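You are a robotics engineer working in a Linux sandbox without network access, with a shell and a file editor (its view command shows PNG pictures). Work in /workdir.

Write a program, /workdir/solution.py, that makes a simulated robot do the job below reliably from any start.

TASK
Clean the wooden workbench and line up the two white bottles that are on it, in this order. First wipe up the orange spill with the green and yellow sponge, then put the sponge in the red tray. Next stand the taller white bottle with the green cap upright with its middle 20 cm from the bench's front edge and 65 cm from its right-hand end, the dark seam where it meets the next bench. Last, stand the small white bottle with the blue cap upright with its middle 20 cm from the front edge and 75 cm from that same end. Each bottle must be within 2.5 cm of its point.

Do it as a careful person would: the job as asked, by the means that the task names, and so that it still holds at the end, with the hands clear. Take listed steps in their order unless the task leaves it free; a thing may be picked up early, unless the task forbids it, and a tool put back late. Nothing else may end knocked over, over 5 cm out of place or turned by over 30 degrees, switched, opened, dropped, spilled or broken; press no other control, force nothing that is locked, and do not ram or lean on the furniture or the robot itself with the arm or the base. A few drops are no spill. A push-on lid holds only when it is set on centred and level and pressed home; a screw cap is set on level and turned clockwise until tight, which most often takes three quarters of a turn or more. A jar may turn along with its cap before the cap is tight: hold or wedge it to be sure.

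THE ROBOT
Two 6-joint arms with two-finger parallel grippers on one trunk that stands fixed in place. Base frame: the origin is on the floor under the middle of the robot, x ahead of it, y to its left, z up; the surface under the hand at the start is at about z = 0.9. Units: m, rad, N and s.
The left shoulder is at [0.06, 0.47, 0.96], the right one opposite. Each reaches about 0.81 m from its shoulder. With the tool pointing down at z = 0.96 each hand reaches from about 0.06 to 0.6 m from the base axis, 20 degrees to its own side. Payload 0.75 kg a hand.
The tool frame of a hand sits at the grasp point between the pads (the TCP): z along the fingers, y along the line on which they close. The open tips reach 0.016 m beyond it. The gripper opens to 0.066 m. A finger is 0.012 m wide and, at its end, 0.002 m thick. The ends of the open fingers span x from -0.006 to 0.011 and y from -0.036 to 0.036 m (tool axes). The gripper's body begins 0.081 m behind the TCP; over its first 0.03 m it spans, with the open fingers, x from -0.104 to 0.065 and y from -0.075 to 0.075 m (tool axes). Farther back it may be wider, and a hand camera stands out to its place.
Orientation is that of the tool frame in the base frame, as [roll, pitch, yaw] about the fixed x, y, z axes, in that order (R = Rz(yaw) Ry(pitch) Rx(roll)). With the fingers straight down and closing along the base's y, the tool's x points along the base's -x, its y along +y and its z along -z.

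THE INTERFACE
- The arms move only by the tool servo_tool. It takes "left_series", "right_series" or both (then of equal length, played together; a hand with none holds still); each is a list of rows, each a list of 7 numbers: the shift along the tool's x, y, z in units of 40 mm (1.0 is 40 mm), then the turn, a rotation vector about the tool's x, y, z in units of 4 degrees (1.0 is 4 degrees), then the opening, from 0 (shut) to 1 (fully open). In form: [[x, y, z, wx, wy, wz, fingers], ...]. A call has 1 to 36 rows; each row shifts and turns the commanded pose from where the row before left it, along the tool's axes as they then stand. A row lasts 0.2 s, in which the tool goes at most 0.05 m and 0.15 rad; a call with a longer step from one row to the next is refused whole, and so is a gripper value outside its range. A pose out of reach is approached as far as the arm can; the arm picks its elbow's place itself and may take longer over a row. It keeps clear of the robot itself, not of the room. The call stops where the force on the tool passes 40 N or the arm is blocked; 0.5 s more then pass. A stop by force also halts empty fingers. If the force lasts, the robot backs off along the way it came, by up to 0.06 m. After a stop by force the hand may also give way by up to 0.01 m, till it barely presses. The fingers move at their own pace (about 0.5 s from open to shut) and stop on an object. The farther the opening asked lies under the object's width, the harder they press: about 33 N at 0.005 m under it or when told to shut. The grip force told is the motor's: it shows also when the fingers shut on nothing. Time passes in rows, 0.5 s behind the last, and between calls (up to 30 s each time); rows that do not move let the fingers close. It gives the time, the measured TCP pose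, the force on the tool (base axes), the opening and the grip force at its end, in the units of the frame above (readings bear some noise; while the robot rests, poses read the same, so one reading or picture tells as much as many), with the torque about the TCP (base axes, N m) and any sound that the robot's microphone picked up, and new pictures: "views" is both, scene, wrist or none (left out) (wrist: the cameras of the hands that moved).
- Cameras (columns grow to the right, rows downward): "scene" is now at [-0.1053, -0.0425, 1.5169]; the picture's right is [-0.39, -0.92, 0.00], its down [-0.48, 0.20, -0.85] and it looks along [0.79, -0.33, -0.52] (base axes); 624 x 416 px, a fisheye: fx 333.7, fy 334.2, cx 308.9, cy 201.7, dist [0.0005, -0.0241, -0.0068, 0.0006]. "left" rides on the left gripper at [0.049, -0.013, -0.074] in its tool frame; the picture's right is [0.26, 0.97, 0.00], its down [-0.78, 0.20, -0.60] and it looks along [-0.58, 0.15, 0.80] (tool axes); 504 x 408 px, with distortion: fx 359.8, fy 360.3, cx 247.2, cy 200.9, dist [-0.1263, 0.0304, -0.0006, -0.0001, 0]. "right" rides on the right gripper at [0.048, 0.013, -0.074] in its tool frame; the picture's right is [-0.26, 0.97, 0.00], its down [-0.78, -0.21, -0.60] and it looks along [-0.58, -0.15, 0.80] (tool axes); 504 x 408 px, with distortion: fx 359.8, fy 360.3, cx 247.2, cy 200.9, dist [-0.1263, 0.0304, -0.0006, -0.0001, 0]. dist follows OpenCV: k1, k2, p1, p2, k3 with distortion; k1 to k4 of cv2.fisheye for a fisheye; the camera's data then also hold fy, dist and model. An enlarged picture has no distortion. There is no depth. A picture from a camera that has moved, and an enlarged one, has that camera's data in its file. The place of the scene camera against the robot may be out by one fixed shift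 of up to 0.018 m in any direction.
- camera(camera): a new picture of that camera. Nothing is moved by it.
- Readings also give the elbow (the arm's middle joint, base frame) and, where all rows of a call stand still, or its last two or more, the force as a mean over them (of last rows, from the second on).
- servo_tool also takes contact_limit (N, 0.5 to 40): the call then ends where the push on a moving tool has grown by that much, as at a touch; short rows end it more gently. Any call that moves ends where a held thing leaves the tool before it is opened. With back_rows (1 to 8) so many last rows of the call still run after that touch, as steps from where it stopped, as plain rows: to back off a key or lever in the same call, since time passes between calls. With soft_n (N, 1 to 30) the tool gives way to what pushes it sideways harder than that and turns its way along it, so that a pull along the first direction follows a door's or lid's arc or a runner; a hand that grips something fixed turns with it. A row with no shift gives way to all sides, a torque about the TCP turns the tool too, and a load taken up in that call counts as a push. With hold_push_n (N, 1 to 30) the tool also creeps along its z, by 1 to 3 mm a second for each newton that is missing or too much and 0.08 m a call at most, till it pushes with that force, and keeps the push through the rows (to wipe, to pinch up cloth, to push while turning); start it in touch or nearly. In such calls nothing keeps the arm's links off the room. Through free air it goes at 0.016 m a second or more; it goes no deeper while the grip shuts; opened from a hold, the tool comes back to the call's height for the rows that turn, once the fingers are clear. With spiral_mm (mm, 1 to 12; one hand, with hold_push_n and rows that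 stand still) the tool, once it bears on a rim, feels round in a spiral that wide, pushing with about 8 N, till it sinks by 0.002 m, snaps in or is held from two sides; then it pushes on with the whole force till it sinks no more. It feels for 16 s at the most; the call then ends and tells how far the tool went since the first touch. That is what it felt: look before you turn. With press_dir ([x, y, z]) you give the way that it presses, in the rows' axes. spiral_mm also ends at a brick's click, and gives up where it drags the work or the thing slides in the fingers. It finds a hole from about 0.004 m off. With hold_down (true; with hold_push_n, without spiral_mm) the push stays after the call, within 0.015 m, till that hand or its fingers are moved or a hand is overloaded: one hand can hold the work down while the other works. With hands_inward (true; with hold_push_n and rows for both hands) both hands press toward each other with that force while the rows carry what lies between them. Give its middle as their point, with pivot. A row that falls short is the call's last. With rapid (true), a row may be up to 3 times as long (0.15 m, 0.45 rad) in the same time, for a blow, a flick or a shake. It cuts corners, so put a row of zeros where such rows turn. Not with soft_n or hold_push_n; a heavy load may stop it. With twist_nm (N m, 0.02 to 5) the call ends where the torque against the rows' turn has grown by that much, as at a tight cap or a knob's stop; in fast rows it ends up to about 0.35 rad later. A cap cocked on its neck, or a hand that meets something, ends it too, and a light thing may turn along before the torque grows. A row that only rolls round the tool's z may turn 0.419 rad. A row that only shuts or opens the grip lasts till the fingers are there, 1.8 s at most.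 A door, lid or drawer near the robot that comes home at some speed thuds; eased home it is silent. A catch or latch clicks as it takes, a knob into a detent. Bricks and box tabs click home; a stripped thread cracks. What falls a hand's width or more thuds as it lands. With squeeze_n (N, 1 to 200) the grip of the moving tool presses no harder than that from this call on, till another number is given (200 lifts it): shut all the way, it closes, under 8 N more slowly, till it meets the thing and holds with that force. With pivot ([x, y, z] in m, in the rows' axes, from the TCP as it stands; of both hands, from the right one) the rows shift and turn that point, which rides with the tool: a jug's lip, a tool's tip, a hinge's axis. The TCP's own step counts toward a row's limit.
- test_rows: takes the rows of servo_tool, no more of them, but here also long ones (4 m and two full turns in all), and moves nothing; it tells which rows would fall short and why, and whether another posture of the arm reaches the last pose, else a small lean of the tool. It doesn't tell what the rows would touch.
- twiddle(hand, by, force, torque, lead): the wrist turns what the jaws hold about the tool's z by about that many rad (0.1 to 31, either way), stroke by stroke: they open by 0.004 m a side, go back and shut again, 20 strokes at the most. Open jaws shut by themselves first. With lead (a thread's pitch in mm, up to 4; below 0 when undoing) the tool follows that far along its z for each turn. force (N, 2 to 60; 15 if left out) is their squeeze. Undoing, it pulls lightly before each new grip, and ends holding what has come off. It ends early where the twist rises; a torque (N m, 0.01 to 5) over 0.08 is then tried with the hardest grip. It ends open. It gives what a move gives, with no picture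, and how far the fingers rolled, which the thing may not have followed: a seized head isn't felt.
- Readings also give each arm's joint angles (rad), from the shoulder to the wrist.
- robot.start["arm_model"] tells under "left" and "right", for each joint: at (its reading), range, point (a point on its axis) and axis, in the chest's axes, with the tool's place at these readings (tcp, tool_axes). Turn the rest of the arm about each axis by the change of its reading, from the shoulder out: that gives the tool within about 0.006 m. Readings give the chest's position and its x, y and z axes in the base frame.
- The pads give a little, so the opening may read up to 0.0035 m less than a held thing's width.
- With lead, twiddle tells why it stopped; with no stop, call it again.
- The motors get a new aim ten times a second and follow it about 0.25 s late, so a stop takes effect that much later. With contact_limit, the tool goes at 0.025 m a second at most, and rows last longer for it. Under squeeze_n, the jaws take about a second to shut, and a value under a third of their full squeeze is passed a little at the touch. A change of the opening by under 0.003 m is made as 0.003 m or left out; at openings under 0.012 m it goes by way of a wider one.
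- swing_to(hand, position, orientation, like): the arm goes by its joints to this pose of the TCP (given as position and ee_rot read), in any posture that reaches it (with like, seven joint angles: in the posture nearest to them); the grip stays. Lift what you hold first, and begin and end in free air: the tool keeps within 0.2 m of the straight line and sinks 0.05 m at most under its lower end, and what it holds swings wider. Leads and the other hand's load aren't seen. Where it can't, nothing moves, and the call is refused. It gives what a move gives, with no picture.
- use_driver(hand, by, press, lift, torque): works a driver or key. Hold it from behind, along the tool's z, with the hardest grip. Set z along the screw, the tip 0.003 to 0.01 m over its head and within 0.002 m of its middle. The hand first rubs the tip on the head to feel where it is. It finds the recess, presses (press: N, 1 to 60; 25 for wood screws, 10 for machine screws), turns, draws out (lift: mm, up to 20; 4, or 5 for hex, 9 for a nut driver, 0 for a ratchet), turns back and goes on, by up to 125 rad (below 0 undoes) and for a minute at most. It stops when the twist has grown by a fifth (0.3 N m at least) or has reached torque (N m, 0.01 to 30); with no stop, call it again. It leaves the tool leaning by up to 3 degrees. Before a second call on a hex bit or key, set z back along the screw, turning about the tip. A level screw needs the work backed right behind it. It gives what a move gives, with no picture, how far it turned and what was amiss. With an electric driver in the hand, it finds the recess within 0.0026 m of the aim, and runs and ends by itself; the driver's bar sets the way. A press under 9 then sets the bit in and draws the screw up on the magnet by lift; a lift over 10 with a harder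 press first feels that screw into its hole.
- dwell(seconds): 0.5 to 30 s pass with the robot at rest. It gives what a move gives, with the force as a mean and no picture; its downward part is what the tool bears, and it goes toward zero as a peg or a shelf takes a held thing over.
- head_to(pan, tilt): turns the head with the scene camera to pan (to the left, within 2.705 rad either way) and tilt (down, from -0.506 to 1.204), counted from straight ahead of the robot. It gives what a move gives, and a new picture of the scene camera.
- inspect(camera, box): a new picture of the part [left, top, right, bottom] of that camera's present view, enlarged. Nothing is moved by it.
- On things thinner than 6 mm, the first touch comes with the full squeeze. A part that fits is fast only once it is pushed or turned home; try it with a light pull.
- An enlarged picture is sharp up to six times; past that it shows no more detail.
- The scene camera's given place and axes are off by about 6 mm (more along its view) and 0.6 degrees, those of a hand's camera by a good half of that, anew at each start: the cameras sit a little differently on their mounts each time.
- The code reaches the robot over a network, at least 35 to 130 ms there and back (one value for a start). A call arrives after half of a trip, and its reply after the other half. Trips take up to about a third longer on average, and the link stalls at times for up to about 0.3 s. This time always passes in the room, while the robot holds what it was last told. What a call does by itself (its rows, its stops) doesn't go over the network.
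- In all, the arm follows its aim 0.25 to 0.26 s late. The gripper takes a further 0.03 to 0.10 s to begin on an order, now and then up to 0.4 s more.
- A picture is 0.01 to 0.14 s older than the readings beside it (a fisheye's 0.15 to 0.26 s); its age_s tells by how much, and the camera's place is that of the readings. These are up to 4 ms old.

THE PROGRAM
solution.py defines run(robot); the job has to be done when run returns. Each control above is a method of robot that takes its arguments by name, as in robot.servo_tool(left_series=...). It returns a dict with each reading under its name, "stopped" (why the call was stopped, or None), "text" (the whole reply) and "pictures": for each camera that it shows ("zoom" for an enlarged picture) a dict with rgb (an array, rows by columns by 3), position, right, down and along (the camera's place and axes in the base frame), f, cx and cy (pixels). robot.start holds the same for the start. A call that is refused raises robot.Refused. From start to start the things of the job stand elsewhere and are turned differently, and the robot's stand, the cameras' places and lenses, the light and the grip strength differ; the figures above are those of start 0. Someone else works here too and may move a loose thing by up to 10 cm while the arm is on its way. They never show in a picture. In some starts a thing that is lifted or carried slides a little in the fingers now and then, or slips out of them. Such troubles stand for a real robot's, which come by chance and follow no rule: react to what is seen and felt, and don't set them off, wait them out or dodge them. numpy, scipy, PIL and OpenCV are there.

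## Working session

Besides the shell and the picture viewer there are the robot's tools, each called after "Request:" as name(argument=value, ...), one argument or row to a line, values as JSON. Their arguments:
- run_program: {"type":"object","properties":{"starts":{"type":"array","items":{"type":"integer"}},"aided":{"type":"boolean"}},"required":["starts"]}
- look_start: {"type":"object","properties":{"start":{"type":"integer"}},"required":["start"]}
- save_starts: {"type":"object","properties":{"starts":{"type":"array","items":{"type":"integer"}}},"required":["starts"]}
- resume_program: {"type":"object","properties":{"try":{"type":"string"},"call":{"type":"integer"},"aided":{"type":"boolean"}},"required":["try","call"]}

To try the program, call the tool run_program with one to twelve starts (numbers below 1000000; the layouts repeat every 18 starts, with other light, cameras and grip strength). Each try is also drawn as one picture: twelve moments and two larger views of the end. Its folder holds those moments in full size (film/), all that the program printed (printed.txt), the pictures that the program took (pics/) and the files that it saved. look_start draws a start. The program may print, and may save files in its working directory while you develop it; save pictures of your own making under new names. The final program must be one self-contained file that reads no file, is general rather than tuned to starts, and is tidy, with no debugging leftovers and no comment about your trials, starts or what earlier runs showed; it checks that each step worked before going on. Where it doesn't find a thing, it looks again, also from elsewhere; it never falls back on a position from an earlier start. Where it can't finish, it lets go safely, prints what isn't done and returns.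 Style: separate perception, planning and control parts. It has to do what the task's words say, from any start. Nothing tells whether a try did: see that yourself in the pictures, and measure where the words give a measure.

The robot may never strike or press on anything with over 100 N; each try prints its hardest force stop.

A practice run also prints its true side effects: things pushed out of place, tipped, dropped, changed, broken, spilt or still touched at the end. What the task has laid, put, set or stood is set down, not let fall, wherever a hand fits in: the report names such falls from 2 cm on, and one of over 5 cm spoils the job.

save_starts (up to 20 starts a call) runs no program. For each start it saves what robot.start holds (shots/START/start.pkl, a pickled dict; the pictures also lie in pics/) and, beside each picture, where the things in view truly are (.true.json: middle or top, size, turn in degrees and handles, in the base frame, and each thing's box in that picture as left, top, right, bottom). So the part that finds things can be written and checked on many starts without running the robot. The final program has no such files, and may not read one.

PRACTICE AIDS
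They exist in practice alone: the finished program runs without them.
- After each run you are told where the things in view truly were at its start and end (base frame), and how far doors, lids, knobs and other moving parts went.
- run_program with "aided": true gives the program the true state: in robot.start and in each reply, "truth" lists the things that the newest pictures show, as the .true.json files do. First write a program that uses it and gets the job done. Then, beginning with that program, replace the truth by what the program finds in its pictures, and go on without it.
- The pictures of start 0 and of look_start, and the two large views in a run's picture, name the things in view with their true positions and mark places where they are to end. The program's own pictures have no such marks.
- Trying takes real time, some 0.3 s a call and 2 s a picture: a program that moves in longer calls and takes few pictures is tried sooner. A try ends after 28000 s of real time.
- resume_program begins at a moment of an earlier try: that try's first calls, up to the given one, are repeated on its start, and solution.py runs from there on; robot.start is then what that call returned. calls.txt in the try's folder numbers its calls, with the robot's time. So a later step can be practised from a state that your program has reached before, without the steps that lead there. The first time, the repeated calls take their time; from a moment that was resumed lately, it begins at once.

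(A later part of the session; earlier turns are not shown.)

```bash
cd /workdir; cat src/d_control.py
```

```text
# ======================================================================================
# Control: the head and the arms
# ======================================================================================

SHIFT_UNIT, TURN_UNIT = 0.04, np.radians(4)
ROW_LENGTH, ROW_TURN = 0.048, 0.145
STEPS_PER_CALL, STEPS_PER_LEG = 16, 4


def turn_per_row(step):
    return min(4 * step + 0.02, 0.14)


class Head:
    """Takes pictures with the scene camera, whose pose is calibrated on the robot's deck."""

    def __init__(self, robot):
        self.robot = robot
        self.wide = None
        self.mount = IDENTITY

    def aim(self, pan, tilt):
        """Turns the head; returns whether the camera could be calibrated there."""
        self.wide = View(self.robot.head_to(pan=pan, tilt=tilt)["pictures"]["scene"])
        given = self.wide.camera
        true = calibrate_on_deck(self.wide)
        if true:
            self.mount = given.inverse() @ true
        self.wide.camera = given @ self.mount
        return true is not None

    def zoom(self, points):
        """An enlarged view that takes in the points."""
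        pixels = self.wide.project(points)
        low = np.clip(pixels.min(axis=0), 0, self.wide.size - 61)
        high = np.clip(pixels.max(axis=0), low + 60, self.wide.size - 1)
        reply = self.robot.inspect(camera="scene", box=[int(value) for value in (*low, *high)])
        return View(reply["pictures"]["zoom"], self.wide.camera)


class Arm:
    """Moves one hand. Its poses are the motors' readings, corrected by what its camera has seen."""

    def __init__(self, robot, side):
        self.robot, self.side = robot, side
        self.shape = ArmShape(robot.start, side)
        self.reading = robot.start
        self.opening = 1.0
        self.lead = np.zeros(3)  # How far the orders are ahead of the three inner joints, within their slack.
        self.correction = IDENTITY
        self.camera_mount = None
        self.load = None
        self.astride = None  # The pose of the sponge while it lies between the open fingers.

    def _read(self, name):
        return self.reading[f"{self.side}_{name}"]

    @property
    def motor_pose(self):
        return Pose(np.array(self._read("position"), float),
                    Rotation.from_euler("xyz", self._read("ee_rot")).as_matrix())

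    @property
    def pose(self):
        return self.motor_pose @ self.correction

    @property
    def gap(self):
        return self._read("finger_gap")

    @property
    def is_gripping(self):
        return self.gap > 0.012 and self._read("grip_force") > 2

    def _servo(self, rows, **options):
        """Plays rows; returns why they were stopped, or None."""
        series = [[float(value) for value in row] for row in rows]
        self.reading = self.robot.servo_tool(**{f"{self.side}_series": series}, **options)
        return self.reading["stopped"]

    def _play(self, poses, **options):
        """Goes through poses of the motors in one call; returns why it was stopped, or None.

        A joint that reverses stands still till its order has crossed the slack, so that is added to the order.
        """
        poses = [self.motor_pose] + poses
        angles, orders = self.shape.joint_angles(poses), []
        for pose, change in zip(poses, np.diff(angles, axis=0, prepend=angles[:1])):
            slack = self.shape.slack(pose)
            self.lead = np.clip(self.lead + 8 * change, -slack, slack)
            orders.append(self.shape.turned(pose, self.lead))
        orders[1:] = orders[0].steps_through(orders[1:], ROW_LENGTH, ROW_TURN)
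        changes = [before.inverse() @ after for before, after in zip(orders, orders[1:])]
        stopped = self._servo([[*change.position / SHIFT_UNIT, *IDENTITY.rotation_to(change) / TURN_UNIT, self.opening]
                               for change in changes], **options)
        # A stop takes the orders back to where the joints are.
        self.lead = np.zeros(3) if stopped else self.lead + angles[-1] - self.shape.joint_angles([self.motor_pose])[0]
        return stopped

    def _check_load(self):
        """Tightens the grip and makes sure that the load is still in it."""
        if self.load:
            self.set_fingers(self.opening * FULL_GAP)
            if not self.is_gripping:
                name, self.load = self.load.thing.name, None
                raise Setback(f"the {name} slipped out of the hand")

    def follow(self, waypoints, step=0.03, **options):
        """Goes through the waypoints once."""
        ahead, hitches = [waypoint @ self.correction.inverse() for waypoint in waypoints], 0
        while ahead:
            poses = self.motor_pose.steps_through(ahead, step, turn_per_row(step))
            leg, ahead = poses[:STEPS_PER_CALL], poses[STEPS_PER_CALL:]
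            stopped = self._play(leg, **options)
            if stopped or not self.is_gripping:
                self._check_load()
            if stopped:
                # A soft load that gives in the grip, or the joints' friction, can stop a call in free air.
                hitches, step = hitches + (1 if "held thing" in stopped else 2), 0.7 * step
                if hitches > 4:
                    raise Stuck(f"the {self.side} hand was {stopped}")
                ahead = poses[np.argmin([self.motor_pose.distance_to(pose) for pose in leg]):]

    def move(self, waypoints, step=0.03, tolerance=0.008):
        """Goes through the waypoints in short legs, each of which makes up for what the soft joints fell short."""
        poses, end = self.pose.steps_through(waypoints, step, turn_per_row(step)), waypoints[-1]
        for first in range(0, len(poses), STEPS_PER_LEG):
            self.follow(poses[first:first + STEPS_PER_LEG], step)
        for _ in range(3):
            if not self.pose.is_near(end, tolerance, 0.05):
                self.follow([end], step)
        if self.pose.distance_to(end) > 0.02:
            raise Setback(f"the {self.side} hand did not get where it should")

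    def rise(self, height):
        """Goes straight up. A hand that has been pressing down first has to take its push back."""
        top = self.pose.position[2] + height
        for _ in range(6):
            missing = top - self.pose.position[2]
            if missing < 0.006:
                return
            self.follow([self.pose.shifted(missing * UP)], 0.01)

    def sink_to(self, end):
        """Takes a small step in which the hand never rises, and repeats it if friction keeps the hand up."""
        for _ in range(2):
            self.follow([end.shifted(min(self.pose.position[2] - end.position[2], 0) * UP)], 0.004)
            if self.pose.position[2] < end.position[2] + 0.002:
                return

    def lower(self, end, overrun):
        """Goes down a little at a time till the load's support holds the hand up, or by the overrun past the end.

        The joints are soft, so the hand's staying behind its orders shows a touch better than its force does.
        """
        self.follow([end.shifted(0.008 * UP)], 0.008)
        stalls = 0
        for _ in range(10):
            before = self.pose.position[2] - end.position[2]
            self.follow([end.shifted((before - 0.006) * UP)], 0.003)
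            height = self.pose.position[2] - end.position[2]
            stalls = stalls + 1 if before - height < 0.0025 else 0
            if height < -overrun or stalls >= (2 if height < 0.003 else 3):
                return

    def rub(self, strokes, force):
        self.follow(strokes, 0.015, hold_push_n=force, press_dir=list(-UP @ self.motor_pose.axes))

    def set_fingers(self, gap):
        self.opening = gap / FULL_GAP
        for _ in range(4):
            if not self._servo([[0] * 6 + [self.opening]] * 2):
                return

    def centred(self, pose):
        """The pose of a thing after the fingers have pushed it to midway between them."""
        return pose.shifted(-self.pose.inverse().apply(pose.position)[1] * self.pose.axes[:, 1])

    def grip(self, thing, pose, gap):
        self.set_fingers(gap)
        if not self.is_gripping:
            raise Setback(f"the fingers missed the {thing.name}")
        self.load, self.astride = Load(thing, self.pose.inverse() @ self.centred(pose)), None

    def let_go(self):
        self.load = None
        if self.opening < 1:
            self.set_fingers(FULL_GAP)

    def view(self):
        """A picture from the hand's camera, placed by its calibrated mount."""
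        view = View(self.robot.camera(camera=self.side)["pictures"][self.side])
        view.camera = self.motor_pose.inverse() @ view.camera
        if self.camera_mount is None and self.gap > FULL_GAP - 0.002:
            self.camera_mount = calibrate_on_fingers(view, self.gap)
        view.camera = self.pose @ (self.camera_mount or view.camera)
        return view

    def sight(self, thing, expected):
        return sight_from_hand(self.view(), thing, expected, self.pose, self.gap)

    def align_with(self, thing, pose, most_shift):
        """Corrects the hand's pose by where its camera sees a thing whose pose is known."""
        seen = self.sight(thing, pose)
        hand = seen and pose @ seen.inverse() @ self.pose
        if not hand or not hand.is_near(self.pose, most_shift, 0.25):
            raise Setback(f"the hand's camera does not see the {thing.name} where it was")
        self.correction = self.motor_pose.inverse() @ hand
```

```bash
cd /workdir; cat src/e_job.py
```

```text
# ======================================================================================
# The job: keeping track of the things, handling them, and the steps in their order
# ======================================================================================

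FROM_FRONT = 0.20
FROM_SEAM = {TALL_BOTTLE: 0.65, SMALL_BOTTLE: 0.75}
NEAR_ENOUGH = 0.013
SPONGE_SQUEEZE, WIPING_FORCE = 0.43, 3
ROCKING_HEIGHTS = (0.012, 0.012, -0.004, 0.012, -0.004, 0.012)
MOST_ROUNDS = 24

HEAD_AIMS = ((-0.1, 1.14), (-0.25, 1.2), (0.05, 1.2), (-0.1, 1.0))
WORK_AREA = [(0.2, 0, BENCH_Z), (0.66, 0, BENCH_Z), (0.4, -0.46, BENCH_Z), (0.4, 0.4, BENCH_Z)]
SEAM_AREA = list(product((0.2, 0.55), (-0.9, -0.55), (BENCH_Z,)))
THINGS = (SMALL_BOTTLE, TALL_BOTTLE, TRAY, SPONGE)
NO_POINTS = np.zeros((0, 3))


def surroundings(point, reach=0.12):
    return point * (1, 1, 0) + list(product((-reach, reach), (-reach, reach), (BENCH_Z, BENCH_Z + 0.1)))


def lies_like(seen, lying):
    """Whether the sponge has been seen, and no higher than it would lie."""
    return seen and seen.apply(SPONGE.skin)[:, 2].max() < lying.apply(SPONGE.skin)[:, 2].max() + 0.013


class Lookout:
    """Keeps track of where everything is."""

    def __init__(self, head, arms):
        self.head, self.arms = head, arms
        self.scene = None
        self.seen_by_head = ()

    def _find_bench(self):
        for pan, tilt in HEAD_AIMS:
            if self.head.aim(pan, tilt):
                front = find_bench_front(self.head.wide)
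                corner = front and find_bench_corner(self.head.zoom(SEAM_AREA), front)
                if corner:
                    return corner
        raise Setback("the bench's front edge and seam were not found")

    def _hidden(self, view, thing, places):
        """Where the arms or other things may cover a thing."""
        balls = np.vstack([arm.shape.balls([arm.pose])[0] for arm in self.arms])
        return arm_mask(view, balls) | cover_of(view, thing, places)

    def _locate(self, view, places):
        """Adds the missing things that the head's view shows, each measured in a close look."""
        for thing in THINGS * 2:
            pose = None if thing in places else find_thing(view, thing, self._hidden(view, thing, places))
            if pose:
                close = self.head.zoom(surroundings(pose.position))
                places[thing] = refit(close, thing, pose, self._hidden(close, thing, places))[0]

    def _close_views(self):
        for y in (0, 0.33, -0.33):
            yield self.head.zoom(surroundings(np.array([0.42, y, BENCH_Z]), 0.21))

    def _hand_views(self):
        """Views from the sides, each with the mask of the fingers in it. The hands must be parked."""
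        for arm in self.arms:
            for vantage in arm.shape.vantages:
                arm.follow([vantage])
                view = arm.view()
                fingers = finger_mask(view, arm.pose, arm.gap)
                arm.follow([arm.shape.park])
                yield view, fingers

    def survey(self):
        """Finds everything anew, with the hands parked."""
        corner = self.scene.corner if self.scene else self._find_bench()
        overview, places = self.head.zoom(WORK_AREA), {}
        for view in chain([overview], self._close_views()):
            self._locate(view, places)
            if len(places) == len(THINGS):
                break
        self.seen_by_head = tuple(places)
        for view, fingers in self._hand_views() if len(places) < len(THINGS) else ():
            found = {thing: find_thing(view, thing, fingers) for thing in THINGS if thing not in places}
            places.update({thing: pose for thing, pose in found.items() if pose})
            if len(places) == len(THINGS):
                break
        else:
            missing = [thing.name for thing in THINGS if thing not in places]
            if missing:
                raise Setback("not found: " + ", ".join(missing))
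        self.scene = Scene(corner, places, *find_clutter(overview, corner, places))

    def notice_moves(self):
        """Follows up the things that have been moved since they were last seen; returns whether there are any."""
        view, before = self.head.zoom(WORK_AREA), self.scene.places
        held = {arm.load.thing: arm.pose @ arm.load.hold for arm in self.arms if arm.load}
        watched = [thing for thing in self.seen_by_head
                   if thing not in held and (thing is TRAY or not self.scene.in_tray(before[thing].position))]
        bare = {thing: bare_share(view, thing, before[thing]) for thing in watched}
        places = {thing: pose for thing, pose in {**before, **held}.items() if bare.get(thing, 0) < 0.08}
        self._locate(view, places)
        moved = {}
        for thing in watched:
            if thing not in places and bare[thing] > 0.3:
                raise Setback(f"the {thing.name} is no longer where it was")
            if thing in places and displacement(thing, before[thing], places[thing]) > 0.012:
                moved[thing] = places[thing]
        self.scene = replace(self.scene, places={**before, **moved})
        return bool(moved)

    def sight_bottle_held_by(self, arm):
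        """The pose in which the head sees a held bottle, or None."""
        bottle, expected = arm.load.thing, arm.pose @ arm.load.hold
        view = self.head.zoom(surroundings(expected.position))
        return sight_held_bottle(view, bottle, expected, self._hidden(view, bottle, self.scene.places))

    def find_spill(self):
        """Points all over the spill, with the hands parked."""
        overview = self.head.zoom(WORK_AREA)
        for view in chain([overview], self._close_views(), (view for view, _ in self._hand_views())):
            patches = find_orange(view, self.scene.corner, 5e-4)
            if patches:
                return patches[0]
        raise Setback("the spill was not found")

    def find_residue(self, spill):
        """The points of the bench, on and round the spill, that are orange now."""
        patches = find_orange(self.head.zoom(surroundings(spill.mean(axis=0))), self.scene.corner, 2e-5)
        near = cKDTree(spill)
        return np.vstack([NO_POINTS] + [patch for patch in patches if near.query(patch)[0].min() < 0.015])

    def find_drops(self, spill):
        """The points of the bench, on and round the spill, that look wet now."""
        return np.vstack([NO_POINTS] + find_drops(self.head.zoom(surroundings(spill.mean(axis=0))), spill))


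class Handler:
    """Takes, carries and sets down things."""

    def __init__(self, robot):
        self.arms = {side: Arm(robot, side) for side in ("left", "right")}
        self.lookout = Lookout(Head(robot), list(self.arms.values()))
        self.failed_picks = []
        self.margin = MARGIN

    def planner(self, thing=None, scene=None):
        shapes = [arm.shape for arm in self.arms.values()]
        return Planner(scene or self.lookout.scene, shapes, thing, self.failed_picks, self.margin)

    def park(self, arm):
        """Draws the empty hand back and up, and takes it out of the head's view of the bench."""
        if arm.pose.position[2] < BENCH_Z + 0.17:
            arm.follow([backed(arm.pose, STANDOFF)], 0.015)
            arm.follow([arm.pose.shifted((BENCH_Z + 0.22 - arm.pose.position[2]) * UP)])
        arm.correction = IDENTITY
        if arm.pose.distance_to(arm.shape.park) > 0.03:
            way = self.lookout.scene and self.planner().route(arm.shape, arm.pose, arm.shape.park)
            arm.follow(way or [arm.shape.park])

    def clear_hands(self, shunned):
        """Sets down what is still held, away from the shunned points, and parks the hands."""
        for arm in self.arms.values():
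            if arm.load:
                self.get_rid_of_load(arm, shunned)
            if arm.astride:
                self.leave_sponge(arm)
            arm.let_go()
            self.park(arm)

    def get_rid_of_load(self, arm, shunned):
        load = arm.load
        planner = self.planner(load.thing)
        plans = (planner.carry(arm.shape, arm.pose, load, rests) for rests in planner.ways_to_rest(shunned))
        try:
            hand, way = next(filter(None, plans))
            arm.move(way, 0.02)
        except (StopIteration, Setback):
            lowest = (arm.pose @ load.hold).apply(load.thing.skin)[:, 2].min()
            hand = arm.pose.shifted((BENCH_Z - lowest) * UP)
        if arm.load:
            self.set_down(arm, hand)

    def reach_for(self, pick):
        """Brings the open fingers round a thing; returns the arm that does it."""
        arm, thing = self.arms[pick.shape.side], pick.load.thing
        pose = self.lookout.scene.places[thing]
        self.failed_picks.append(pick)
        way = self.planner().route(pick.shape, arm.pose, backed(pick.hand, STANDOFF))
        if way is None:
            raise Setback(f"there is no free way to the {thing.name}")
        arm.move(way)
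        if self.lookout.notice_moves():
            raise Setback("something has been moved")
        arm.align_with(thing, pose, most_shift=0.035)
        arm.move([backed(pick.hand, 0.05)], 0.015, tolerance=0.004)
        arm.align_with(thing, pose, most_shift=0.012)
        if thing is SPONGE and not SPONGE.is_on_edge(pose):
            self.straddle(arm, pick)
        else:
            arm.follow([pick.hand], 0.01)
        return arm

    def straddle(self, arm, pick):
        lying = self.lookout.scene.places[SPONGE]
        above, beside, *nudges = self.planner(SPONGE).straddle(pick)
        arm.move([above], 0.01, tolerance=0.003)
        arm.move([beside], 0.005, tolerance=0.003)
        arm.astride = lying
        for nudge in nudges:
            arm.sink_to(nudge)  # A fingertip that rises would roll the sponge over.
        arm.astride = arm.centred(lying)
        arm.move([arm.pose.shifted((pick.hand.position[2] - arm.pose.position[2]) * UP)], 0.005, tolerance=0.005)
        # After many refusals the picture is doubted, and the grip itself has to tell.
        if len(self.failed_picks) < 5 and not lies_between_fingers(arm.view(), arm.astride, arm.pose, arm.gap):
            raise Setback("the sponge does not lie flat between the fingers")

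    def take(self, pick):
        """Grips and lifts a thing; returns the arm that holds it."""
        arm, thing = self.reach_for(pick), pick.load.thing
        pose = self.lookout.scene.places[thing]
        arm.grip(thing, pose, SPONGE_SQUEEZE * SPONGE.extent(pose)[1] if thing is SPONGE else 0)
        arm.rise(LIFT)
        self.failed_picks.remove(pick)
        return arm

    def bring(self, arm, rests):
        """Carries the load to above one of the rests that the scene offers; returns the hand's pose to set it down."""
        for _ in range(3):
            plan = self.planner(arm.load.thing).carry(arm.shape, arm.pose, arm.load, rests(self.lookout.scene))
            if plan is None:
                break
            hand, way = plan
            arm.move(way, 0.02)
            if not self.lookout.notice_moves():
                return hand
        raise Setback(f"there is no free way for the {arm.load.thing.name}")

    def set_down(self, arm, hand):
        rest = hand @ arm.load.hold
        if arm.load.thing in BOTTLES:
            self.allow_for_slip(arm, rest)
            arm.lower(arm.load.hand_at(rest), overrun=0.025)
        elif SPONGE.is_on_edge(rest):
            arm.lower(hand, overrun=0.003)
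        else:
            # The fingertips reach nearly as low as the flat sponge, so they are kept off the support.
            arm.astride = rest
            arm.lower(hand.shifted(0.007 * UP), overrun=0)
            self.leave_sponge(arm)
        arm.let_go()

    def allow_for_slip(self, arm, rest):
        """Brings a bottle that has slid or turned in the fingers back over its rest."""
        seen = self.lookout.sight_bottle_held_by(arm)
        if seen and not seen.is_near(arm.pose @ arm.load.hold, 0.01, 0.07):
            arm.load = replace(arm.load, hold=arm.pose.inverse() @ seen)
            arm.move([arm.load.hand_at(rest).shifted(0.01 * UP)], 0.01, tolerance=0.005)

    def leave_sponge(self, arm):
        """Opens and raises the hand. The sponge is so broad that it may hang on at a fingertip, so the hand
        rocks just above it till its camera sees the sponge stay behind.
        """
        arm.let_go()
        planner, hand, lying = self.planner(SPONGE), arm.pose, arm.astride
        for height in ROCKING_HEIGHTS:
            upright = over_sponge(hand, lying, height)
            arm.follow([upright], 0.02)
            arm.move(planner.rocking(arm.shape, upright) + [over_sponge(hand, lying, 0.026)], 0.012, tolerance=0.005)
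            if lies_like(arm.sight(SPONGE, lying), lying):
                break
        arm.astride = None

    def plan(self, thing, choose, shunned):
        """What choose(planner) finds, if need be after making room, or else with less room than is liked."""
        for margin in (MARGIN, TIGHT_MARGIN):
            self.margin = margin
            choice = choose(self.planner(thing))
            if not choice and self.make_room(thing, lambda scene: choose(self.planner(thing, scene)), shunned):
                choice = choose(self.planner(thing))
            if choice:
                return choice
        raise NoPlan(f"no hand can bring the {thing.name} to its place")

    def make_room(self, thing, helps, shunned):
        """Puts a bottle that is in the way, or the thing itself, where that helps; returns whether it did."""
        in_the_way = [bottle for bottle in BOTTLES if bottle is not thing and helps(self.lookout.scene.without(bottle))]
        for mover in in_the_way + [thing]:
            aside = self.planner(mover).put_aside(shunned, helps)
            if aside:
                pick, rests = aside
                arm = self.take(pick)
                self.set_down(arm, self.bring(arm, lambda scene: rests))
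                self.park(arm)
                self.lookout.survey()
                return True
        return False

    def relocate(self, thing, rests, shunned):
        arm = self.take(self.plan(thing, lambda planner: planner.transfer(rests(planner.scene)), shunned))
        self.set_down(arm, self.bring(arm, rests))

    def lay_sponge_flat(self, shunned):
        """Pushes the sponge over from its edge, so that its green face is up again if that can be done at all."""
        try:
            pick, push = self.plan(SPONGE, Planner.toppling, shunned)
        except NoPlan:
            pick, push = self.plan(SPONGE, partial(Planner.toppling, green_up=False), shunned)
        self.reach_for(pick).move([pick.hand.shifted(push)], 0.008)

    def rub_over(self, arm, points):
        planner = self.planner(SPONGE)
        plan = planner.strokes(arm.shape, arm.load, points)
        way = plan and planner.route(arm.shape, arm.pose, plan[1][0].shifted(LIFT * UP), arm.load)
        if not way:
            raise Setback("there is no free way to the spill")
        strokes = plan[1]
        arm.move(way, 0.02)
        if self.lookout.notice_moves():
            raise Setback("something has been moved")
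        arm.follow(strokes[:1], 0.008)
        with suppress(Stuck):  # What unfinished strokes leave is seen and wiped in the next pass.
            arm.rub(strokes[1:], WIPING_FORCE)
        arm.rise(LIFT)


class Job:
    """Looks, does the first step that is not done, and looks again, till all are done."""

    def __init__(self, robot):
        self.setbacks = (Setback, robot.Refused)
        self.handler = Handler(robot)
        self.lookout = self.handler.lookout
        self.spill = self.residue = None
        self.has_rubbed = False
        self.stood = ()

    def goal_of(self, bottle):
        return self.lookout.scene.corner.apply((FROM_FRONT, FROM_SEAM[bottle], 0))

    @property
    def kept_free(self):
        """The points where nothing is to be put aside."""
        if self.spill is None:
            return NO_POINTS
        return np.vstack([self.spill] + [self.goal_of(bottle) for bottle in BOTTLES])

    def look(self):
        self.handler.clear_hands(self.kept_free)
        self.lookout.survey()
        if self.spill is None:
            self.spill = self.residue = self.lookout.find_spill()
        elif self.has_rubbed and not self.stood:
            self.residue = self.lookout.find_residue(self.spill)

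    def wipe(self):
        """Wipes till the wood is dry, looking each time with the sponge over the tray, and leaves it there.

        A dark mark that is not orange and does not go away is taken for a part of the wood or for a shadow.
        """
        handler, wet = self.handler, self.residue
        arm = handler.take(handler.plan(SPONGE, lambda planner: planner.wiping_pick(wet), self.kept_free))
        for _ in range(3):
            handler.rub_over(arm, wet)
            self.has_rubbed = True
            hand = handler.bring(arm, Scene.rests_in_tray)
            self.residue = self.lookout.find_residue(self.spill)
            wet = np.vstack([self.residue, self.lookout.find_drops(self.spill)])
            if not len(wet) or not handler.planner(SPONGE).strokes(arm.shape, arm.load, wet):
                break
        if len(self.residue):
            raise Setback("some of the spill is left")
        handler.set_down(arm, hand)

    def stow_sponge(self):
        self.handler.relocate(SPONGE, Scene.rests_in_tray, self.kept_free)

    def stand(self, bottle):
        self.stood = BOTTLES[:BOTTLES.index(bottle) + 1]
        self.handler.relocate(bottle, lambda scene: standing_on(self.goal_of(bottle)), self.kept_free)

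    def is_wiped(self):
        return self.has_rubbed and not len(self.residue)

    def is_stowed(self):
        if not self.has_rubbed:
            return False
        pose = self.lookout.scene.places[SPONGE]
        return not SPONGE.is_on_edge(pose) and self.lookout.scene.in_tray(pose.apply(SPONGE.skin), slack=0.01)

    def is_stood(self, bottle):
        """Whether the bottle has been stood in its turn and is on its point."""
        if bottle not in self.stood:
            return False
        pose = self.lookout.scene.places[bottle]
        return stands(pose) and np.linalg.norm(pose.position - self.goal_of(bottle)) < NEAR_ENOUGH

    def open_steps(self):
        """The steps that are not done, in their order, as (words, action)."""
        steps = [("wiping up the spill", self.wipe, self.is_wiped()),
                 ("putting the sponge in the red tray", self.stow_sponge, self.is_stowed())]
        steps += [(f"standing the {bottle.name} on its point", partial(self.stand, bottle), self.is_stood(bottle))
                  for bottle in BOTTLES]
        return [(words, action) for words, action, done in steps if not done]

    def do(self):
        for rounds_left in reversed(range(MOST_ROUNDS)):
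            try:
                self.look()
                steps = self.open_steps()
                if not steps:
                    print("The job is done.")
                    return
                # The last rounds only clear the hands and look.
                if rounds_left < 2:
                    continue
                if SPONGE.is_on_edge(self.lookout.scene.places[SPONGE]):
                    self.handler.lay_sponge_flat(self.kept_free)
                else:
                    _, action = steps[0]
                    action()
            except self.setbacks as setback:
                print(f"Setback: {setback}.")
        print("Not done: " + "; ".join(words for words, _ in self.open_steps()) + ".")


def run(robot):
    Job(robot).do()
```

```bash
cd /workdir; cat src/c_planning.py
```

```text
# ======================================================================================
# Planning: what the arms reach, what they keep clear of, and which way they go
# ======================================================================================

STANDOFF, LIFT = 0.08, 0.02
MARGIN, TIGHT_MARGIN = 0.005, -0.006  # The balls that stand for a hand are a little larger than it is.
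SPONGE_GRIP_DEPTH, TOPPLING_PUSH = 0.006, 0.055
GRIPPED_FOOTPRINT = (1, 0.65)  # The shares of its length and breadth that the squeezed sponge covers.
FREE_DEPTH = 0.38  # Machines stand on the bench beyond this distance from its front edge.
HEADINGS = np.radians(np.arange(-180, 180, 12))
# How far the leading fingertip is outside the sponge's side and under its top, and how the hand leans.
STRADDLE = ((0.015, -0.012, 0.4), (0.015, 0.006, 0.4), (0.008, 0.007, 0.4), (0.001, 0.007, 0.4),
            (-0.003, 0.008, 0.32), (-0.006, 0.008, 0.22), (-0.009, 0.009, 0.11), (-0.012, 0.011, 0.0))
WIPING_PATTERN = np.array([(-1, -1), (-1, 1), (0, 1), (0, -1), (1, -1), (1, 1),
                           (0, 1), (0, -1), (-1, -1), (-1, 1), (0, 0)])


def tool_pose(position, heading, tilt):
    """A hand whose fingers point down and are then swung toward the heading by the tilt."""
    axes = turn(heading * UP) @ turn((0, -tilt, 0)) @ np.diag([-1.0, 1.0, -1.0])
    return Pose(np.asarray(position, float), axes)


def backed(hand, distance):
    return hand.shifted(-distance * hand.axes[:, 2])


def stands(pose):
    return pose.lean < 0.5


def stacked(poses):
    return np.array([pose.position for pose in poses]), np.array([pose.axes for pose in poses])


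def dot(a, b):
    return (a * b).sum(axis=-1)


@dataclass(frozen=True, eq=False)
class Scene:
    """The bench's front right corner, the poses of the job's things, and points on other things.

    The hands keep clear of the clutter; nothing is put down on the litter, which includes small flat things.
    """
    corner: Pose
    places: dict
    clutter: np.ndarray
    litter: np.ndarray

    def having(self, thing, pose):
        return replace(self, places={**self.places, thing: pose})

    def without(self, thing):
        return replace(self, places={other: pose for other, pose in self.places.items() if other is not thing})

    def in_tray(self, points, slack=0.0):
        return (abs(self.places[TRAY].inverse().apply(points)[..., :2]) < TRAY.inside / 2 + slack).all()

    def rests_in_tray(self):
        tray = self.places[TRAY]
        headings = heading_of(tray.axes[:, 0]) + np.radians([q + a for q in range(0, 360, 90) for a in (-12, 0, 12)])
        return [rest for x, y in ((0, 0), (0.012, 0), (-0.012, 0), (0, 0.012), (0, -0.012))
                for rest in lying_on(SPONGE, self.places[SPONGE], tray.apply((x, y, TRAY.floor)), headings)]


@dataclass(frozen=True, eq=False)
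class Load:
    """A held thing with its pose in the tool frame."""
    thing: object
    hold: Pose

    def hand_at(self, pose):
        return pose @ self.hold.inverse()

    def stays_up(self, hands):
        """Whether it keeps off the bench while the hand goes through these poses."""
        lowest = [(hand @ self.hold).apply(self.thing.skin)[:, 2].min() for hand in hands]
        return min(lowest) > min(lowest[0], lowest[-1], BENCH_Z + 0.012) - 0.003


class ArmShape:
    """An arm's reach and the room that it takes."""

    def __init__(self, start, side):
        model = start["arm_model"][side]
        joints = np.array([model["point"][joint] for joint in (1, 3, 5)] + [model["tcp"]])
        self.side = side
        self.shoulder = joints[0] + start["chest position"]
        self.upper, self.fore, self.hand = np.linalg.norm(np.diff(joints, axis=0), axis=1)
        sign = 1 if side == "left" else -1
        self.park = tool_pose((0.27, sign * 0.485 - 0.035, 1.15), 0, 0)
        self.vantages = [tool_pose((0.4, sign * y, 1.15), -sign * np.pi / 2, 0) for y in (0.4, 0.15)]
        fingers = [(0.004, s * (FULL_GAP / 2 + y), z, r) for s in (-1, 1) for y, z, r in (
            (-0.003, 0.011, 0.006), (-0.001, 0, 0.009), (0.002, -0.015, 0.012), (0.005, -0.035, 0.016),
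            (0.012, -0.06, 0.02))]
        rail = [(0, y, -0.1, 0.026) for y in (-0.054, -0.018, 0.018, 0.054)]
        mounts = [(0.049, -sign * 0.013, -0.08, 0.02), (-0.045, 0, -0.1, 0.03), (-0.085, 0, -0.09, 0.032)]
        self.hand_balls = np.array(fingers + rail + mounts + [(0, 0, z, 0.04) for z in (-0.13, -0.165, -0.2)])

    def _elbows_and_wrists(self, positions, axes):
        wrists = positions - self.hand * axes[:, :, 2]
        spans = np.linalg.norm(wrists - self.shoulder, axis=1, keepdims=True)
        outward = (wrists - self.shoulder) / spans
        along = np.minimum((self.upper**2 - self.fore**2 + spans**2) / (2 * spans), self.upper)
        upward = unit(UP - outward * outward[:, 2:])
        return self.shoulder + along * outward + np.sqrt((self.upper**2 - along**2).clip(0)) * upward, wrists

    def joint_angles(self, poses):
        """For each pose the angles of the three joints that place the wrist: swing, shoulder and elbow."""
        elbows, wrists = self._elbows_and_wrists(*stacked(poses))
        outward = unit((wrists - self.shoulder) * (1, 1, 0))
        upper, fore = (np.arctan2(link[:, 2], dot(link, outward)) for link in (elbows - self.shoulder, wrists - elbows))
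        return np.transpose([heading_of(outward.T), upper, fore - upper])

    def slack(self, pose):
        """How far at least friction keeps these joints behind their orders; it grows with the arm's leverage."""
        _, (wrist,) = self._elbows_and_wrists(*stacked([pose]))
        return np.array([0.0025, 0.0045 + 0.028 * np.linalg.norm((wrist - self.shoulder)[:2]), 0.007])

    def turned(self, pose, angles):
        """The hand's pose after these joints have turned on by the angles."""
        (elbow,), (wrist,) = self._elbows_and_wrists(*stacked([pose]))
        (swing, shoulder, bend), hinge = angles, unit(np.cross(wrist - self.shoulder, UP))
        return (Pose.motion(swing * UP, 0, self.shoulder) @ Pose.motion(shoulder * hinge, 0, self.shoulder)
                @ Pose.motion(bend * hinge, 0, elbow) @ pose)

    def ease(self, poses):
        """How freely the arm reaches each pose: 1 is with ease, below 0 is not at all."""
        positions, axes = stacked(poses)
        elbows, wrists = self._elbows_and_wrists(positions, axes)
        forearm, fingers, closing = unit(wrists - elbows), axes[:, :, 2], axes[:, :, 1]
        elbow_axis, wrist_axis = unit(np.cross(UP, wrists - self.shoulder)), unit(np.cross(forearm, fingers))
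        span = np.linalg.norm(wrists - self.shoulder, axis=1)
        bend, swivel, roll = (np.arccos(dot(a, b).clip(-1, 1))
                              for a, b in ((forearm, fingers), (elbow_axis, wrist_axis), (wrist_axis, closing)))
        return np.min([(self.upper + self.fore - 0.01 - span) / 0.03, (span - 0.2) / 0.05, (bend - 0.25) / 0.2,
                       (2.1 - bend) / 0.2, (1.9 - swivel) / 0.6, (2.9 - roll) / 0.3], axis=0).clip(max=1)

    def comfort(self, hand):
        """From 0 down: the further the hand is turned from facing away from the shoulder, the lower."""
        facing = heading_of(hand.axes[:, 1]) - np.pi / 2
        return -0.35 * abs(wrapped(facing - heading_of(hand.position - self.shoulder)))

    def balls(self, poses):
        """For each pose, balls (x, y, z, radius) that fill the hand and the forearm."""
        positions, axes = stacked(poses)
        elbows, wrists = self._elbows_and_wrists(positions, axes)
        hand = positions[:, None] + self.hand_balls[:, :3] @ axes.transpose(0, 2, 1)
        forearm = wrists[:, None] + np.linspace(0.15, 1, 6)[:, None] * (elbows - wrists)[:, None]
        radii = np.tile(np.append(self.hand_balls[:, 3], [0.035] * 6), (len(poses), 1))
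        return np.dstack([np.hstack([hand, forearm]), radii])


def grasps(thing, pose):
    """Hand poses that take the thing as it stands or lies, each with how much it is liked."""
    if thing is SPONGE:
        point = pose.position + (SPONGE.extent(pose)[2] / 2 - SPONGE_GRIP_DEPTH) * UP
        headings = heading_of(pose.axes[:, 0]) + np.array([0, np.pi])
        tilts, liked = (-20, 0, 12, 20, 25, 30, 38), 25
    elif stands(pose):
        point, headings, tilts, liked = pose.apply(thing.grip_height * UP), HEADINGS, (15, 25, 35, 45, 52, 58), 45
    else:
        point = pose.apply(thing.grip_height * UP) + 0.003 * UP
        headings = heading_of(pose.axes[:, 2]) + np.array([0, np.pi])
        tilts, liked = (-45, -35, 0, 20, 35, 45), 35
    return [(tool_pose(point, heading, np.radians(tilt)), -abs(tilt - liked) / 60)
            for heading in headings for tilt in tilts]


def fingertip(hand, side):
    """The lower corner of one open finger's end."""
    return min(hand.apply([(x, side * FULL_GAP / 2, 0.016) for x in (-0.002, 0.011)]), key=lambda corner: corner[2])


def leant(hand, lean):
    """The hand, leant about its grasp point so that the finger on its +y side dips."""
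    return replace(hand, axes=turn(lean * unit(np.cross(UP, hand.axes[:, 1]))) @ hand.axes)


def over_sponge(hand, lying, height):
    """The hand, raised or lowered till its lower fingertip is so high above the sponge's top."""
    top = lying.position[2] + SPONGE.extent(lying)[2] / 2
    return hand.shifted((top + height - min(fingertip(hand, side)[2] for side in (-1, 1))) * UP)


def standing_on(point):
    return [Pose.level(point, heading) for heading in HEADINGS]


def lying_on(thing, pose, point, headings=HEADINGS):
    """Poses of a thing that lies on a point, turned to each heading, with the same side down as now."""
    if thing is SPONGE:
        return [SPONGE.laid(pose, point, heading) for heading in headings]
    return [Pose(point + thing.radius * UP - thing.height / 2 * direction, axes_along(direction))
            for direction in map(level_direction, headings)]


@dataclass(frozen=True, eq=False)
class Pick:
    shape: ArmShape
    hand: Pose
    load: Load
    score: float

    def is_like(self, other):
        return self.shape is other.shape and self.hand.is_near(other.hand, 0.02, 0.3)


class Planner:
    """Plans how to handle one thing among all the others. Picks that have failed are tried last."""

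    def __init__(self, scene, shapes, thing=None, failed=(), margin=MARGIN):
        self.scene, self.shapes, self.thing, self.failed, self.margin = scene, shapes, thing, failed, margin
        self.pose = scene.places.get(thing)
        skins = [pose.apply(other.skin) for other, pose in scene.places.items() if other is not thing]
        self.obstacles = cKDTree(np.vstack(skins + [scene.clutter]))

    def clearance(self, points):
        return self.obstacles.query(points, distance_upper_bound=0.12)[0]

    def merit(self, shape, poses, load=None, ample=0.022):
        """For each hand pose the lesser of its ease and its clearance: 1 is ample, below 0 is impossible."""
        merit = shape.ease(poses)
        reached = np.flatnonzero(merit > -0.5)
        if len(reached):
            poses = [poses[i] for i in reached]
            balls = shape.balls(poses)
            clearance = (self.clearance(balls[..., :3]) - balls[..., 3]).min(axis=1)
            if load:
                skin = load.hold.apply(load.thing.skin[::3])
                carried = self.clearance(np.array([pose.apply(skin) for pose in poses]))
                clearance = np.minimum(clearance, carried.min(axis=1))
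            x, _, z, radius = balls[:, balls[0, :, 3] > 0.015].T
            within = (np.minimum(z - BENCH_Z, self.scene.corner.position[0] + FREE_DEPTH - x) - radius).min(axis=0)
            merit[reached] = np.min([merit[reached], (clearance - self.margin) / ample, within / 0.015], axis=0)
        return merit

    def stop_merit(self, shape, hands, load=None):
        """How well the hand can stand at each pose, come and go along its fingers, and lift its load."""
        merit = self.merit(shape, hands, load)
        for index in np.flatnonzero(merit > 0):
            hand = hands[index]
            passing = [backed(hand, STANDOFF * share) for share in (0.33, 0.67, 1)] + [hand.shifted(LIFT * UP)]
            merit[index] = min(merit[index], self.merit(shape, passing).min())
        return merit

    def route(self, shape, start, end, load=None):
        """Waypoints that lead safely from start to end, low down with a load; or None."""
        rotation = start.rotation_to(end)
        rotations = [rotation] + [rotation - 2 * np.pi * unit(rotation)] * int(np.linalg.norm(rotation) > 2)
        sideways = unit(np.cross(UP, end.position - start.position))
        climbs = [(0, False), *product((0.025, 0.05, 0.09, 0.14), (False, True))]
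        if load and np.linalg.norm(rotation[:2]) > 0.5 and load.thing in BOTTLES:
            climbs = [(0.065, True), (0.1, True), (0.14, True)]  # A bottle that is righted swings its foot down.
        detours = sorted(((6 + 2 * steep if load else 0.5) * rise + 2 * abs(sidestep), rise, steep, sidestep)
                         for rise, steep in climbs for sidestep in (0, 0.05, -0.05, 0.1, -0.1, 0.16, -0.16))
        least_cost, best = np.inf, None
        for (cost, rise, steep, sidestep), rotation in product(detours, rotations):
            if cost > least_cost:
                break
            top = min(start.position[2], end.position[2]) + rise
            first, last = (pose.shifted(max(top - pose.position[2], 0) * UP) for pose in (start, end))
            middle = Pose((first.position + last.position) / 2 + sidestep * sideways, turn(rotation / 2) @ start.axes)
            waypoints = [first] * steep + [middle, last, end]
            poses = [start] + start.steps_through(waypoints, 0.015, 0.15)
            merit = self.merit(shape, poses, load, ample=0.04)
            cost += 0.5 * ((1 - merit) ** 3).sum()
            if cost < least_cost and merit.min() > min(merit[0], 0) - 0.05 and (not load or load.stays_up(poses)):
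                least_cost, best = cost, waypoints
        return best

    @cached_property
    def picks(self):
        """The possible ways to take the thing, best first."""
        hands, likings = zip(*grasps(self.thing, self.pose))
        picks = [Pick(shape, hand, Load(self.thing, hand.inverse() @ self.pose), merit + liking + shape.comfort(hand))
                 for shape in self.shapes
                 for merit, liking, hand in zip(self.stop_merit(shape, hands), likings, hands) if merit > 0]
        picks = [replace(pick, score=pick.score - 0.5 * sum(map(pick.is_like, self.failed))) for pick in picks]
        return sorted(picks, key=lambda pick: -pick.score)

    def set_downs(self, shape, load, rests):
        """The hand poses that leave the load in one of the rests, with their scores, best first."""
        hands = [load.hand_at(rest) for rest in rests]
        scored = [(merit + shape.comfort(hand), hand)
                  for merit, hand in zip(self.stop_merit(shape, hands, load), hands) if merit > 0]
        return sorted(scored, key=lambda entry: -entry[0])

    def carry(self, shape, start, load, rests):
        """The hand pose that leaves the load in a rest, and the way to just above it; or None."""
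        for _, hand in self.set_downs(shape, load, rests)[:4]:
            height = TRAY.height + 0.015 if self.scene.in_tray(hand.apply(load.hold.position)) else LIFT
            way = self.route(shape, start, hand.shifted(height * UP), load)
            if way:
                return hand, way
        return None

    def transfer(self, rests):
        """The best pick from which one arm can bring the thing to one of the rests, or None."""
        options = []
        for pick in self.picks:
            if options and pick.score + 1 < max(score for score, _ in options):
                break
            set_downs = self.set_downs(pick.shape, pick.load, rests)
            if set_downs:
                options.append((pick.score + set_downs[0][0], pick))
        for _, pick in sorted(options, key=lambda option: -option[0])[:5]:
            if self.carry(pick.shape, pick.hand.shifted(LIFT * UP), pick.load, rests):
                return pick
        return None

    def free_spots(self, shunned):
        """Open places on the bench, away from the shunned points, nearest to the thing first."""
        front = self.scene.corner.position[0]
        spots = bench_grid((front + 0.075, -0.35), (front + 0.26, 0.36), 0.035).reshape(-1, 3)
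        taken = cKDTree(np.vstack([shunned, self.scene.litter]))
        room = np.minimum(self.clearance(spots + 0.03 * UP), taken.query(spots)[0])
        cost = np.linalg.norm(spots - self.pose.position, axis=1) + 0.5 * abs(spots[:, 1]) - 4 * room.clip(max=0.12)
        return [spots[i] for i in np.argsort(cost) if room[i] > 0.075]

    def ways_to_rest(self, shunned):
        """Lists of poses in which the thing can rest on the free spots; the poses of a list are alike."""
        spots = self.free_spots(shunned)[:24:2]
        lying = [[rest] for spot in spots for rest in lying_on(self.thing, self.pose, spot, HEADINGS[::3])]
        if self.thing is SPONGE:
            return lying
        return [standing_on(spot) for spot in spots] + ([] if stands(self.pose) else lying)

    def put_aside(self, shunned, helps):
        """A pick and the rests that bring the thing to a free spot, where it helps the scene; or None."""
        for rests in self.ways_to_rest(shunned) if self.picks else ():
            pick = self.transfer(rests)
            if pick and helps(self.scene.having(self.thing, rests[0])):
                return pick, rests
        return None

    def straddle(self, pick):
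        """Hand poses that bring the fingers down round the sponge, which is nearly as broad as they open.

        The hand leans so that one fingertip goes down first, well outside the sponge. That finger keeps
        nudging the sponge while the hand rights itself, which leaves all the spare room to the other one.
        """
        _, breadth, height = SPONGE.extent(self.pose)

        def led_by(side):
            across, poses = side * pick.hand.axes[:, 1], []
            for outside, depth, lean in STRADDLE:
                hand = leant(pick.hand, side * lean)
                point = self.pose.position + (breadth / 2 + outside) * across + (height / 2 - depth) * UP
                poses.append(hand.shifted(point - fingertip(hand, side)))
            return poses

        return max(led_by(1), led_by(-1), key=lambda poses: self.merit(pick.shape, poses, pick.load).sum())

    def rocking(self, shape, hand):
        """Hand poses that lean it to either side, as far as there is room."""
        leans = [[leant(hand, side * lean) for lean in (0.3, 0.2, 0.1)] for side in (-1, 1)]
        return [poses[np.argmax(np.append(self.merit(shape, poses[:-1]), 1) > 0)] for poses in leans]

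    def toppling(self, green_up=True):
        """A pick of the sponge on its edge whose open hand can push it over, and that push; or None."""
        push = (-1 if green_up else 1) * TOPPLING_PUSH * self.pose.axes[:, 2]
        landing = np.vstack([self.pose.apply(SPONGE.skin) + share * push for share in (0.6, 1.2)])
        if landing[:, 0].min() > self.scene.corner.position[0] + 0.01 and self.clearance(landing).min() > 0.01:
            for pick in self.picks:
                if self.stop_merit(pick.shape, [pick.hand.shifted(share * push) for share in (0.5, 1)]).min() > 0:
                    return pick, push
        return None

    def strokes(self, shape, load, spill):
        """A score and the hand poses that rub the sponge to and fro over the spill's points; or None."""
        middle, size = (spill.min(axis=0) + spill.max(axis=0)) / 2, SPONGE.extent(self.pose)[:2] * GRIPPED_FOOTPRINT
        shares, best = np.linspace(1, 0, 6), None
        for rest in lying_on(SPONGE, self.pose, middle):
            centre, level = load.hand_at(rest), turn(heading_of(rest.axes[:, 0]) * UP)[:, :2]
            if shape.ease([centre])[0] < -0.5:
                continue
            spots = (spill - middle) @ level
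            sweep = np.maximum(abs(spots).max(axis=0) + 0.025 - size / 2, 0.022)
            offsets, merits = [], []
            for corner in WIPING_PATTERN * sweep:
                merit = self.merit(shape, [centre.shifted(level @ corner * share) for share in shares], load)
                if merit.max() > 0.2:
                    offsets.append(corner * shares[np.argmax(merit > 0.2)])
                    merits.append(merit[np.argmax(merit > 0.2)])
            if len(offsets) < 4:
                continue
            track = np.linspace(offsets[:-1], offsets[1:], 9).reshape(-1, 2)
            overhang = (size / 2 - abs(spots[::4, None] - track)).min(axis=2).max(axis=1)
            score = 4 * np.mean((overhang / 0.015).clip(0, 1)) - 4 + np.mean(merits) + shape.comfort(centre)
            if (overhang > 0).mean() > 0.7 and (best is None or score > best[0]):
                best = (score, [centre.shifted(level @ offset) for offset in offsets])
        return best

    def wiping_pick(self, spill):
        """The best pick of the sponge for wiping, if possible one that also takes it to the tray; or None."""
        options, rests = [], self.scene.rests_in_tray()
        for pick in self.picks[:12]:
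            strokes = self.strokes(pick.shape, pick.load, spill)
            if strokes:
                onward = [1.5 + score for score, _ in self.set_downs(pick.shape, pick.load, rests)]
                options.append((pick.score + strokes[0] + max(onward, default=0), pick))
        return max(options, key=lambda option: option[0])[1] if options else None
```

```bash
cd /workdir; cat src/a_geometry.py
```

```text
"""Wipe up the spill, put the sponge in the red tray and line up the two white bottles.

The file has five parts: geometry, perception, planning, control and the job itself.
Lengths are in metres, angles in radians, and poses in the robot's base frame.
"""
from contextlib import suppress
from dataclasses import dataclass, replace
from functools import cached_property, partial
from itertools import chain, product

import cv2
import numpy as np
from scipy import ndimage
from scipy.optimize import least_squares
from scipy.spatial import cKDTree
from scipy.spatial.transform import Rotation

BENCH_Z = 0.9
UP = np.array([0.0, 0.0, 1.0])


class Setback(Exception):
    """A step did not work out; it may be tried again after a new look."""


class Stuck(Setback):
    """A hand was stopped again and again on its way."""


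class NoPlan(Setback):
    """No hand can do a step, even after making room."""


# ======================================================================================
# Geometry: poses and the shapes of the things
# ======================================================================================

def unit(vectors):
    return vectors / np.maximum(np.linalg.norm(vectors, axis=-1, keepdims=True), 1e-9)


def turn(rotation_vector):
    return Rotation.from_rotvec(rotation_vector).as_matrix()


def heading_of(vector):
    return np.arctan2(vector[1], vector[0])


def level_direction(heading):
    return np.array([np.cos(heading), np.sin(heading), 0.0])


def wrapped(angle):
    return (angle + np.pi) % (2 * np.pi) - np.pi


@dataclass(frozen=True, eq=False)
class Pose:
    position: np.ndarray
    axes: np.ndarray

    @staticmethod
    def level(position, heading=0.0):
        return Pose(np.asarray(position, float), turn(heading * UP))

    @staticmethod
    def motion(rotation_vector, shift, pivot):
        """The motion that turns about the pivot and then shifts."""
        axes = turn(rotation_vector)
        return Pose(pivot - axes @ pivot + shift, axes)

    def __matmul__(self, other):
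        return Pose(self.apply(other.position), self.axes @ other.axes)

    def apply(self, points):
        return np.asarray(points, float) @ self.axes.T + self.position

    def inverse(self):
        return Pose(-self.axes.T @ self.position, self.axes.T)

    def shifted(self, shift):
        return Pose(self.position + shift, self.axes)

    def rotation_to(self, other):
        return Rotation.from_matrix(other.axes @ self.axes.T).as_rotvec()

    def distance_to(self, other):
        return np.linalg.norm(other.position - self.position)

    def is_near(self, other, distance, angle):
        return self.distance_to(other) < distance and np.linalg.norm(self.rotation_to(other)) < angle

    def steps_through(self, waypoints, length, angle):
        """Poses on the way from this one through the waypoints, none further apart than given."""
        poses = []
        for start, end in zip([self] + waypoints, waypoints):
            shift, rotation = end.position - start.position, start.rotation_to(end)
            count = int(np.ceil(max(np.linalg.norm(shift) / length, np.linalg.norm(rotation) / angle, 1) - 1e-6))
            poses += [Pose(start.position + shift * t, turn(rotation * t) @ start.axes)
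                      for t in np.arange(1, count + 1) / count]
        return poses

    @property
    def lean(self):
        """The angle between the pose's z axis and the vertical."""
        return np.arccos(np.clip(self.axes[2, 2], -1, 1))


IDENTITY = Pose.level((0, 0, 0))


def lathe(profile, count=32):
    """Rings of points about the z axis, one for each (radius, height)."""
    angles = np.linspace(0, 2 * np.pi, count, endpoint=False)
    return np.array([(r * np.cos(a), r * np.sin(a), z) for r, z in profile for a in angles])


def slab(length, width, corner, heights):
    """Rounded rectangles of points, one at each height."""
    points = []
    for quarter, (sx, sy) in enumerate(((1, 1), (-1, 1), (-1, -1), (1, -1))):
        for a in (quarter + np.linspace(0, 1, 5)) * np.pi / 2:
            x = sx * (length / 2 - corner) + corner * np.cos(a)
            y = sy * (width / 2 - corner) + corner * np.sin(a)
            points += [(x, y, z) for z in heights]
    return np.array(points)


def box_skin(low, high, spacing, walls_only=False):
    """Points all over the faces of a box."""
    ticks = [np.linspace(a, b, int(np.ceil((b - a) / spacing)) + 1) for a, b in zip(low, high)]
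    points = np.stack(np.meshgrid(*ticks), -1).reshape(-1, 3)
    outermost = np.isclose(points, low) | np.isclose(points, high)
    return points[outermost[:, :2 if walls_only else 3].any(axis=1)]


@dataclass(frozen=True, eq=False)
class Bottle:
    """A white bottle with a coloured cap. Its frame is at the foot, with z toward the cap."""
    name: str
    colour: str
    body: tuple
    cap: tuple
    grip_height: float

    @property
    def radius(self):
        return max(r for r, _ in self.body)

    @property
    def height(self):
        return self.cap[-1][1]

    def radius_at(self, height):
        radii, heights = np.transpose(self.body + self.cap)
        return np.interp(height, heights, radii)

    @cached_property
    def skin(self):
        heights = np.linspace(0, self.height, int(self.height / 0.007))
        return lathe(zip(self.radius_at(heights), heights), 16)

    def parts(self, colours):
        """The convex parts, each with the mask of the colours that it can have."""
        own = colours.mask(self.colour)
        return [(lathe(self.cap), own), (lathe(self.body), own | colours.mask("white"))]


class Sponge:
    """The frame is at the middle, with x along the length and z toward the green face."""
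    name = "sponge"
    size = np.array([0.095, 0.065, 0.032])
    skin = box_skin(-size / 2, size / 2, 0.008)
    green_layer = np.vstack([slab(0.095, 0.065, 0.008, (0.009, 0.015)), slab(0.093, 0.063, 0.007, (0.016,))])
    foam, whole = slab(0.095, 0.065, 0.008, (-0.015, 0.009)), slab(0.095, 0.065, 0.008, (-0.015, 0.015))

    def parts(self, colours):
        green = colours.mask("green")
        return [(self.green_layer, green), (self.whole, green | colours.mask("yellow"))]

    @staticmethod
    def is_on_edge(pose):
        return abs(pose.axes[2, 1]) > abs(pose.axes[2, 2])

    def extent(self, pose):
        """Its length, breadth and height as it lies."""
        return self.size[[0, 2, 1]] if self.is_on_edge(pose) else self.size

    def laid(self, pose, point, heading):
        """Its pose when it lies on a point, with this heading and the same face down as now."""
        upward = pose.axes[2, 1:]
        roll = np.round(np.arctan2(*upward) / (np.pi / 2)) * np.pi / 2
        return Pose(point + self.extent(pose)[2] / 2 * UP, turn(heading * UP) @ turn((roll, 0, 0)))


class Tray:
    """The frame is under the middle, with x along the length."""
    name = "red tray"
    inside, height, floor = np.array([0.154, 0.124]), 0.045, 0.004
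    skin = np.vstack([box_skin((-0.082, -0.067, 0), (0.082, 0.067, 0.045), 0.006, walls_only=True),
                      box_skin((-0.077, -0.062, 0), (0.077, 0.062, 0.045), 0.006, walls_only=True)])
    whole = np.vstack([slab(0.165, 0.135, 0.008, (0.041, 0.045)), slab(0.158, 0.128, 0.008, (0.0,))])

    def walls_facing(self, point):
        """The walls whose outer sides face the point."""
        return [self.skin[sign * self.skin[:, axis] > self.inside[axis] / 2 - 0.001]
                for axis, sign in product((0, 1), (-1, 1)) if sign * point[axis] > self.inside[axis] / 2]

    def parts(self, colours):
        return [(self.whole, colours.mask("red"))]


SPONGE, TRAY = Sponge(), Tray()
TALL_BOTTLE = Bottle("tall bottle", "green",
                     ((0.022, 0), (0.024, 0.003), (0.024, 0.087), (0.022, 0.092), (0.009, 0.104)),
                     ((0.011, 0.106), (0.003, 0.13)), grip_height=0.066)
SMALL_BOTTLE = Bottle("small bottle", "blue",
                      ((0.0145, 0), (0.016, 0.002), (0.016, 0.059), (0.0145, 0.063), (0.009, 0.071)),
                      ((0.011, 0.073), (0.003, 0.09)), grip_height=0.04)
BOTTLES = (TALL_BOTTLE, SMALL_BOTTLE)
```

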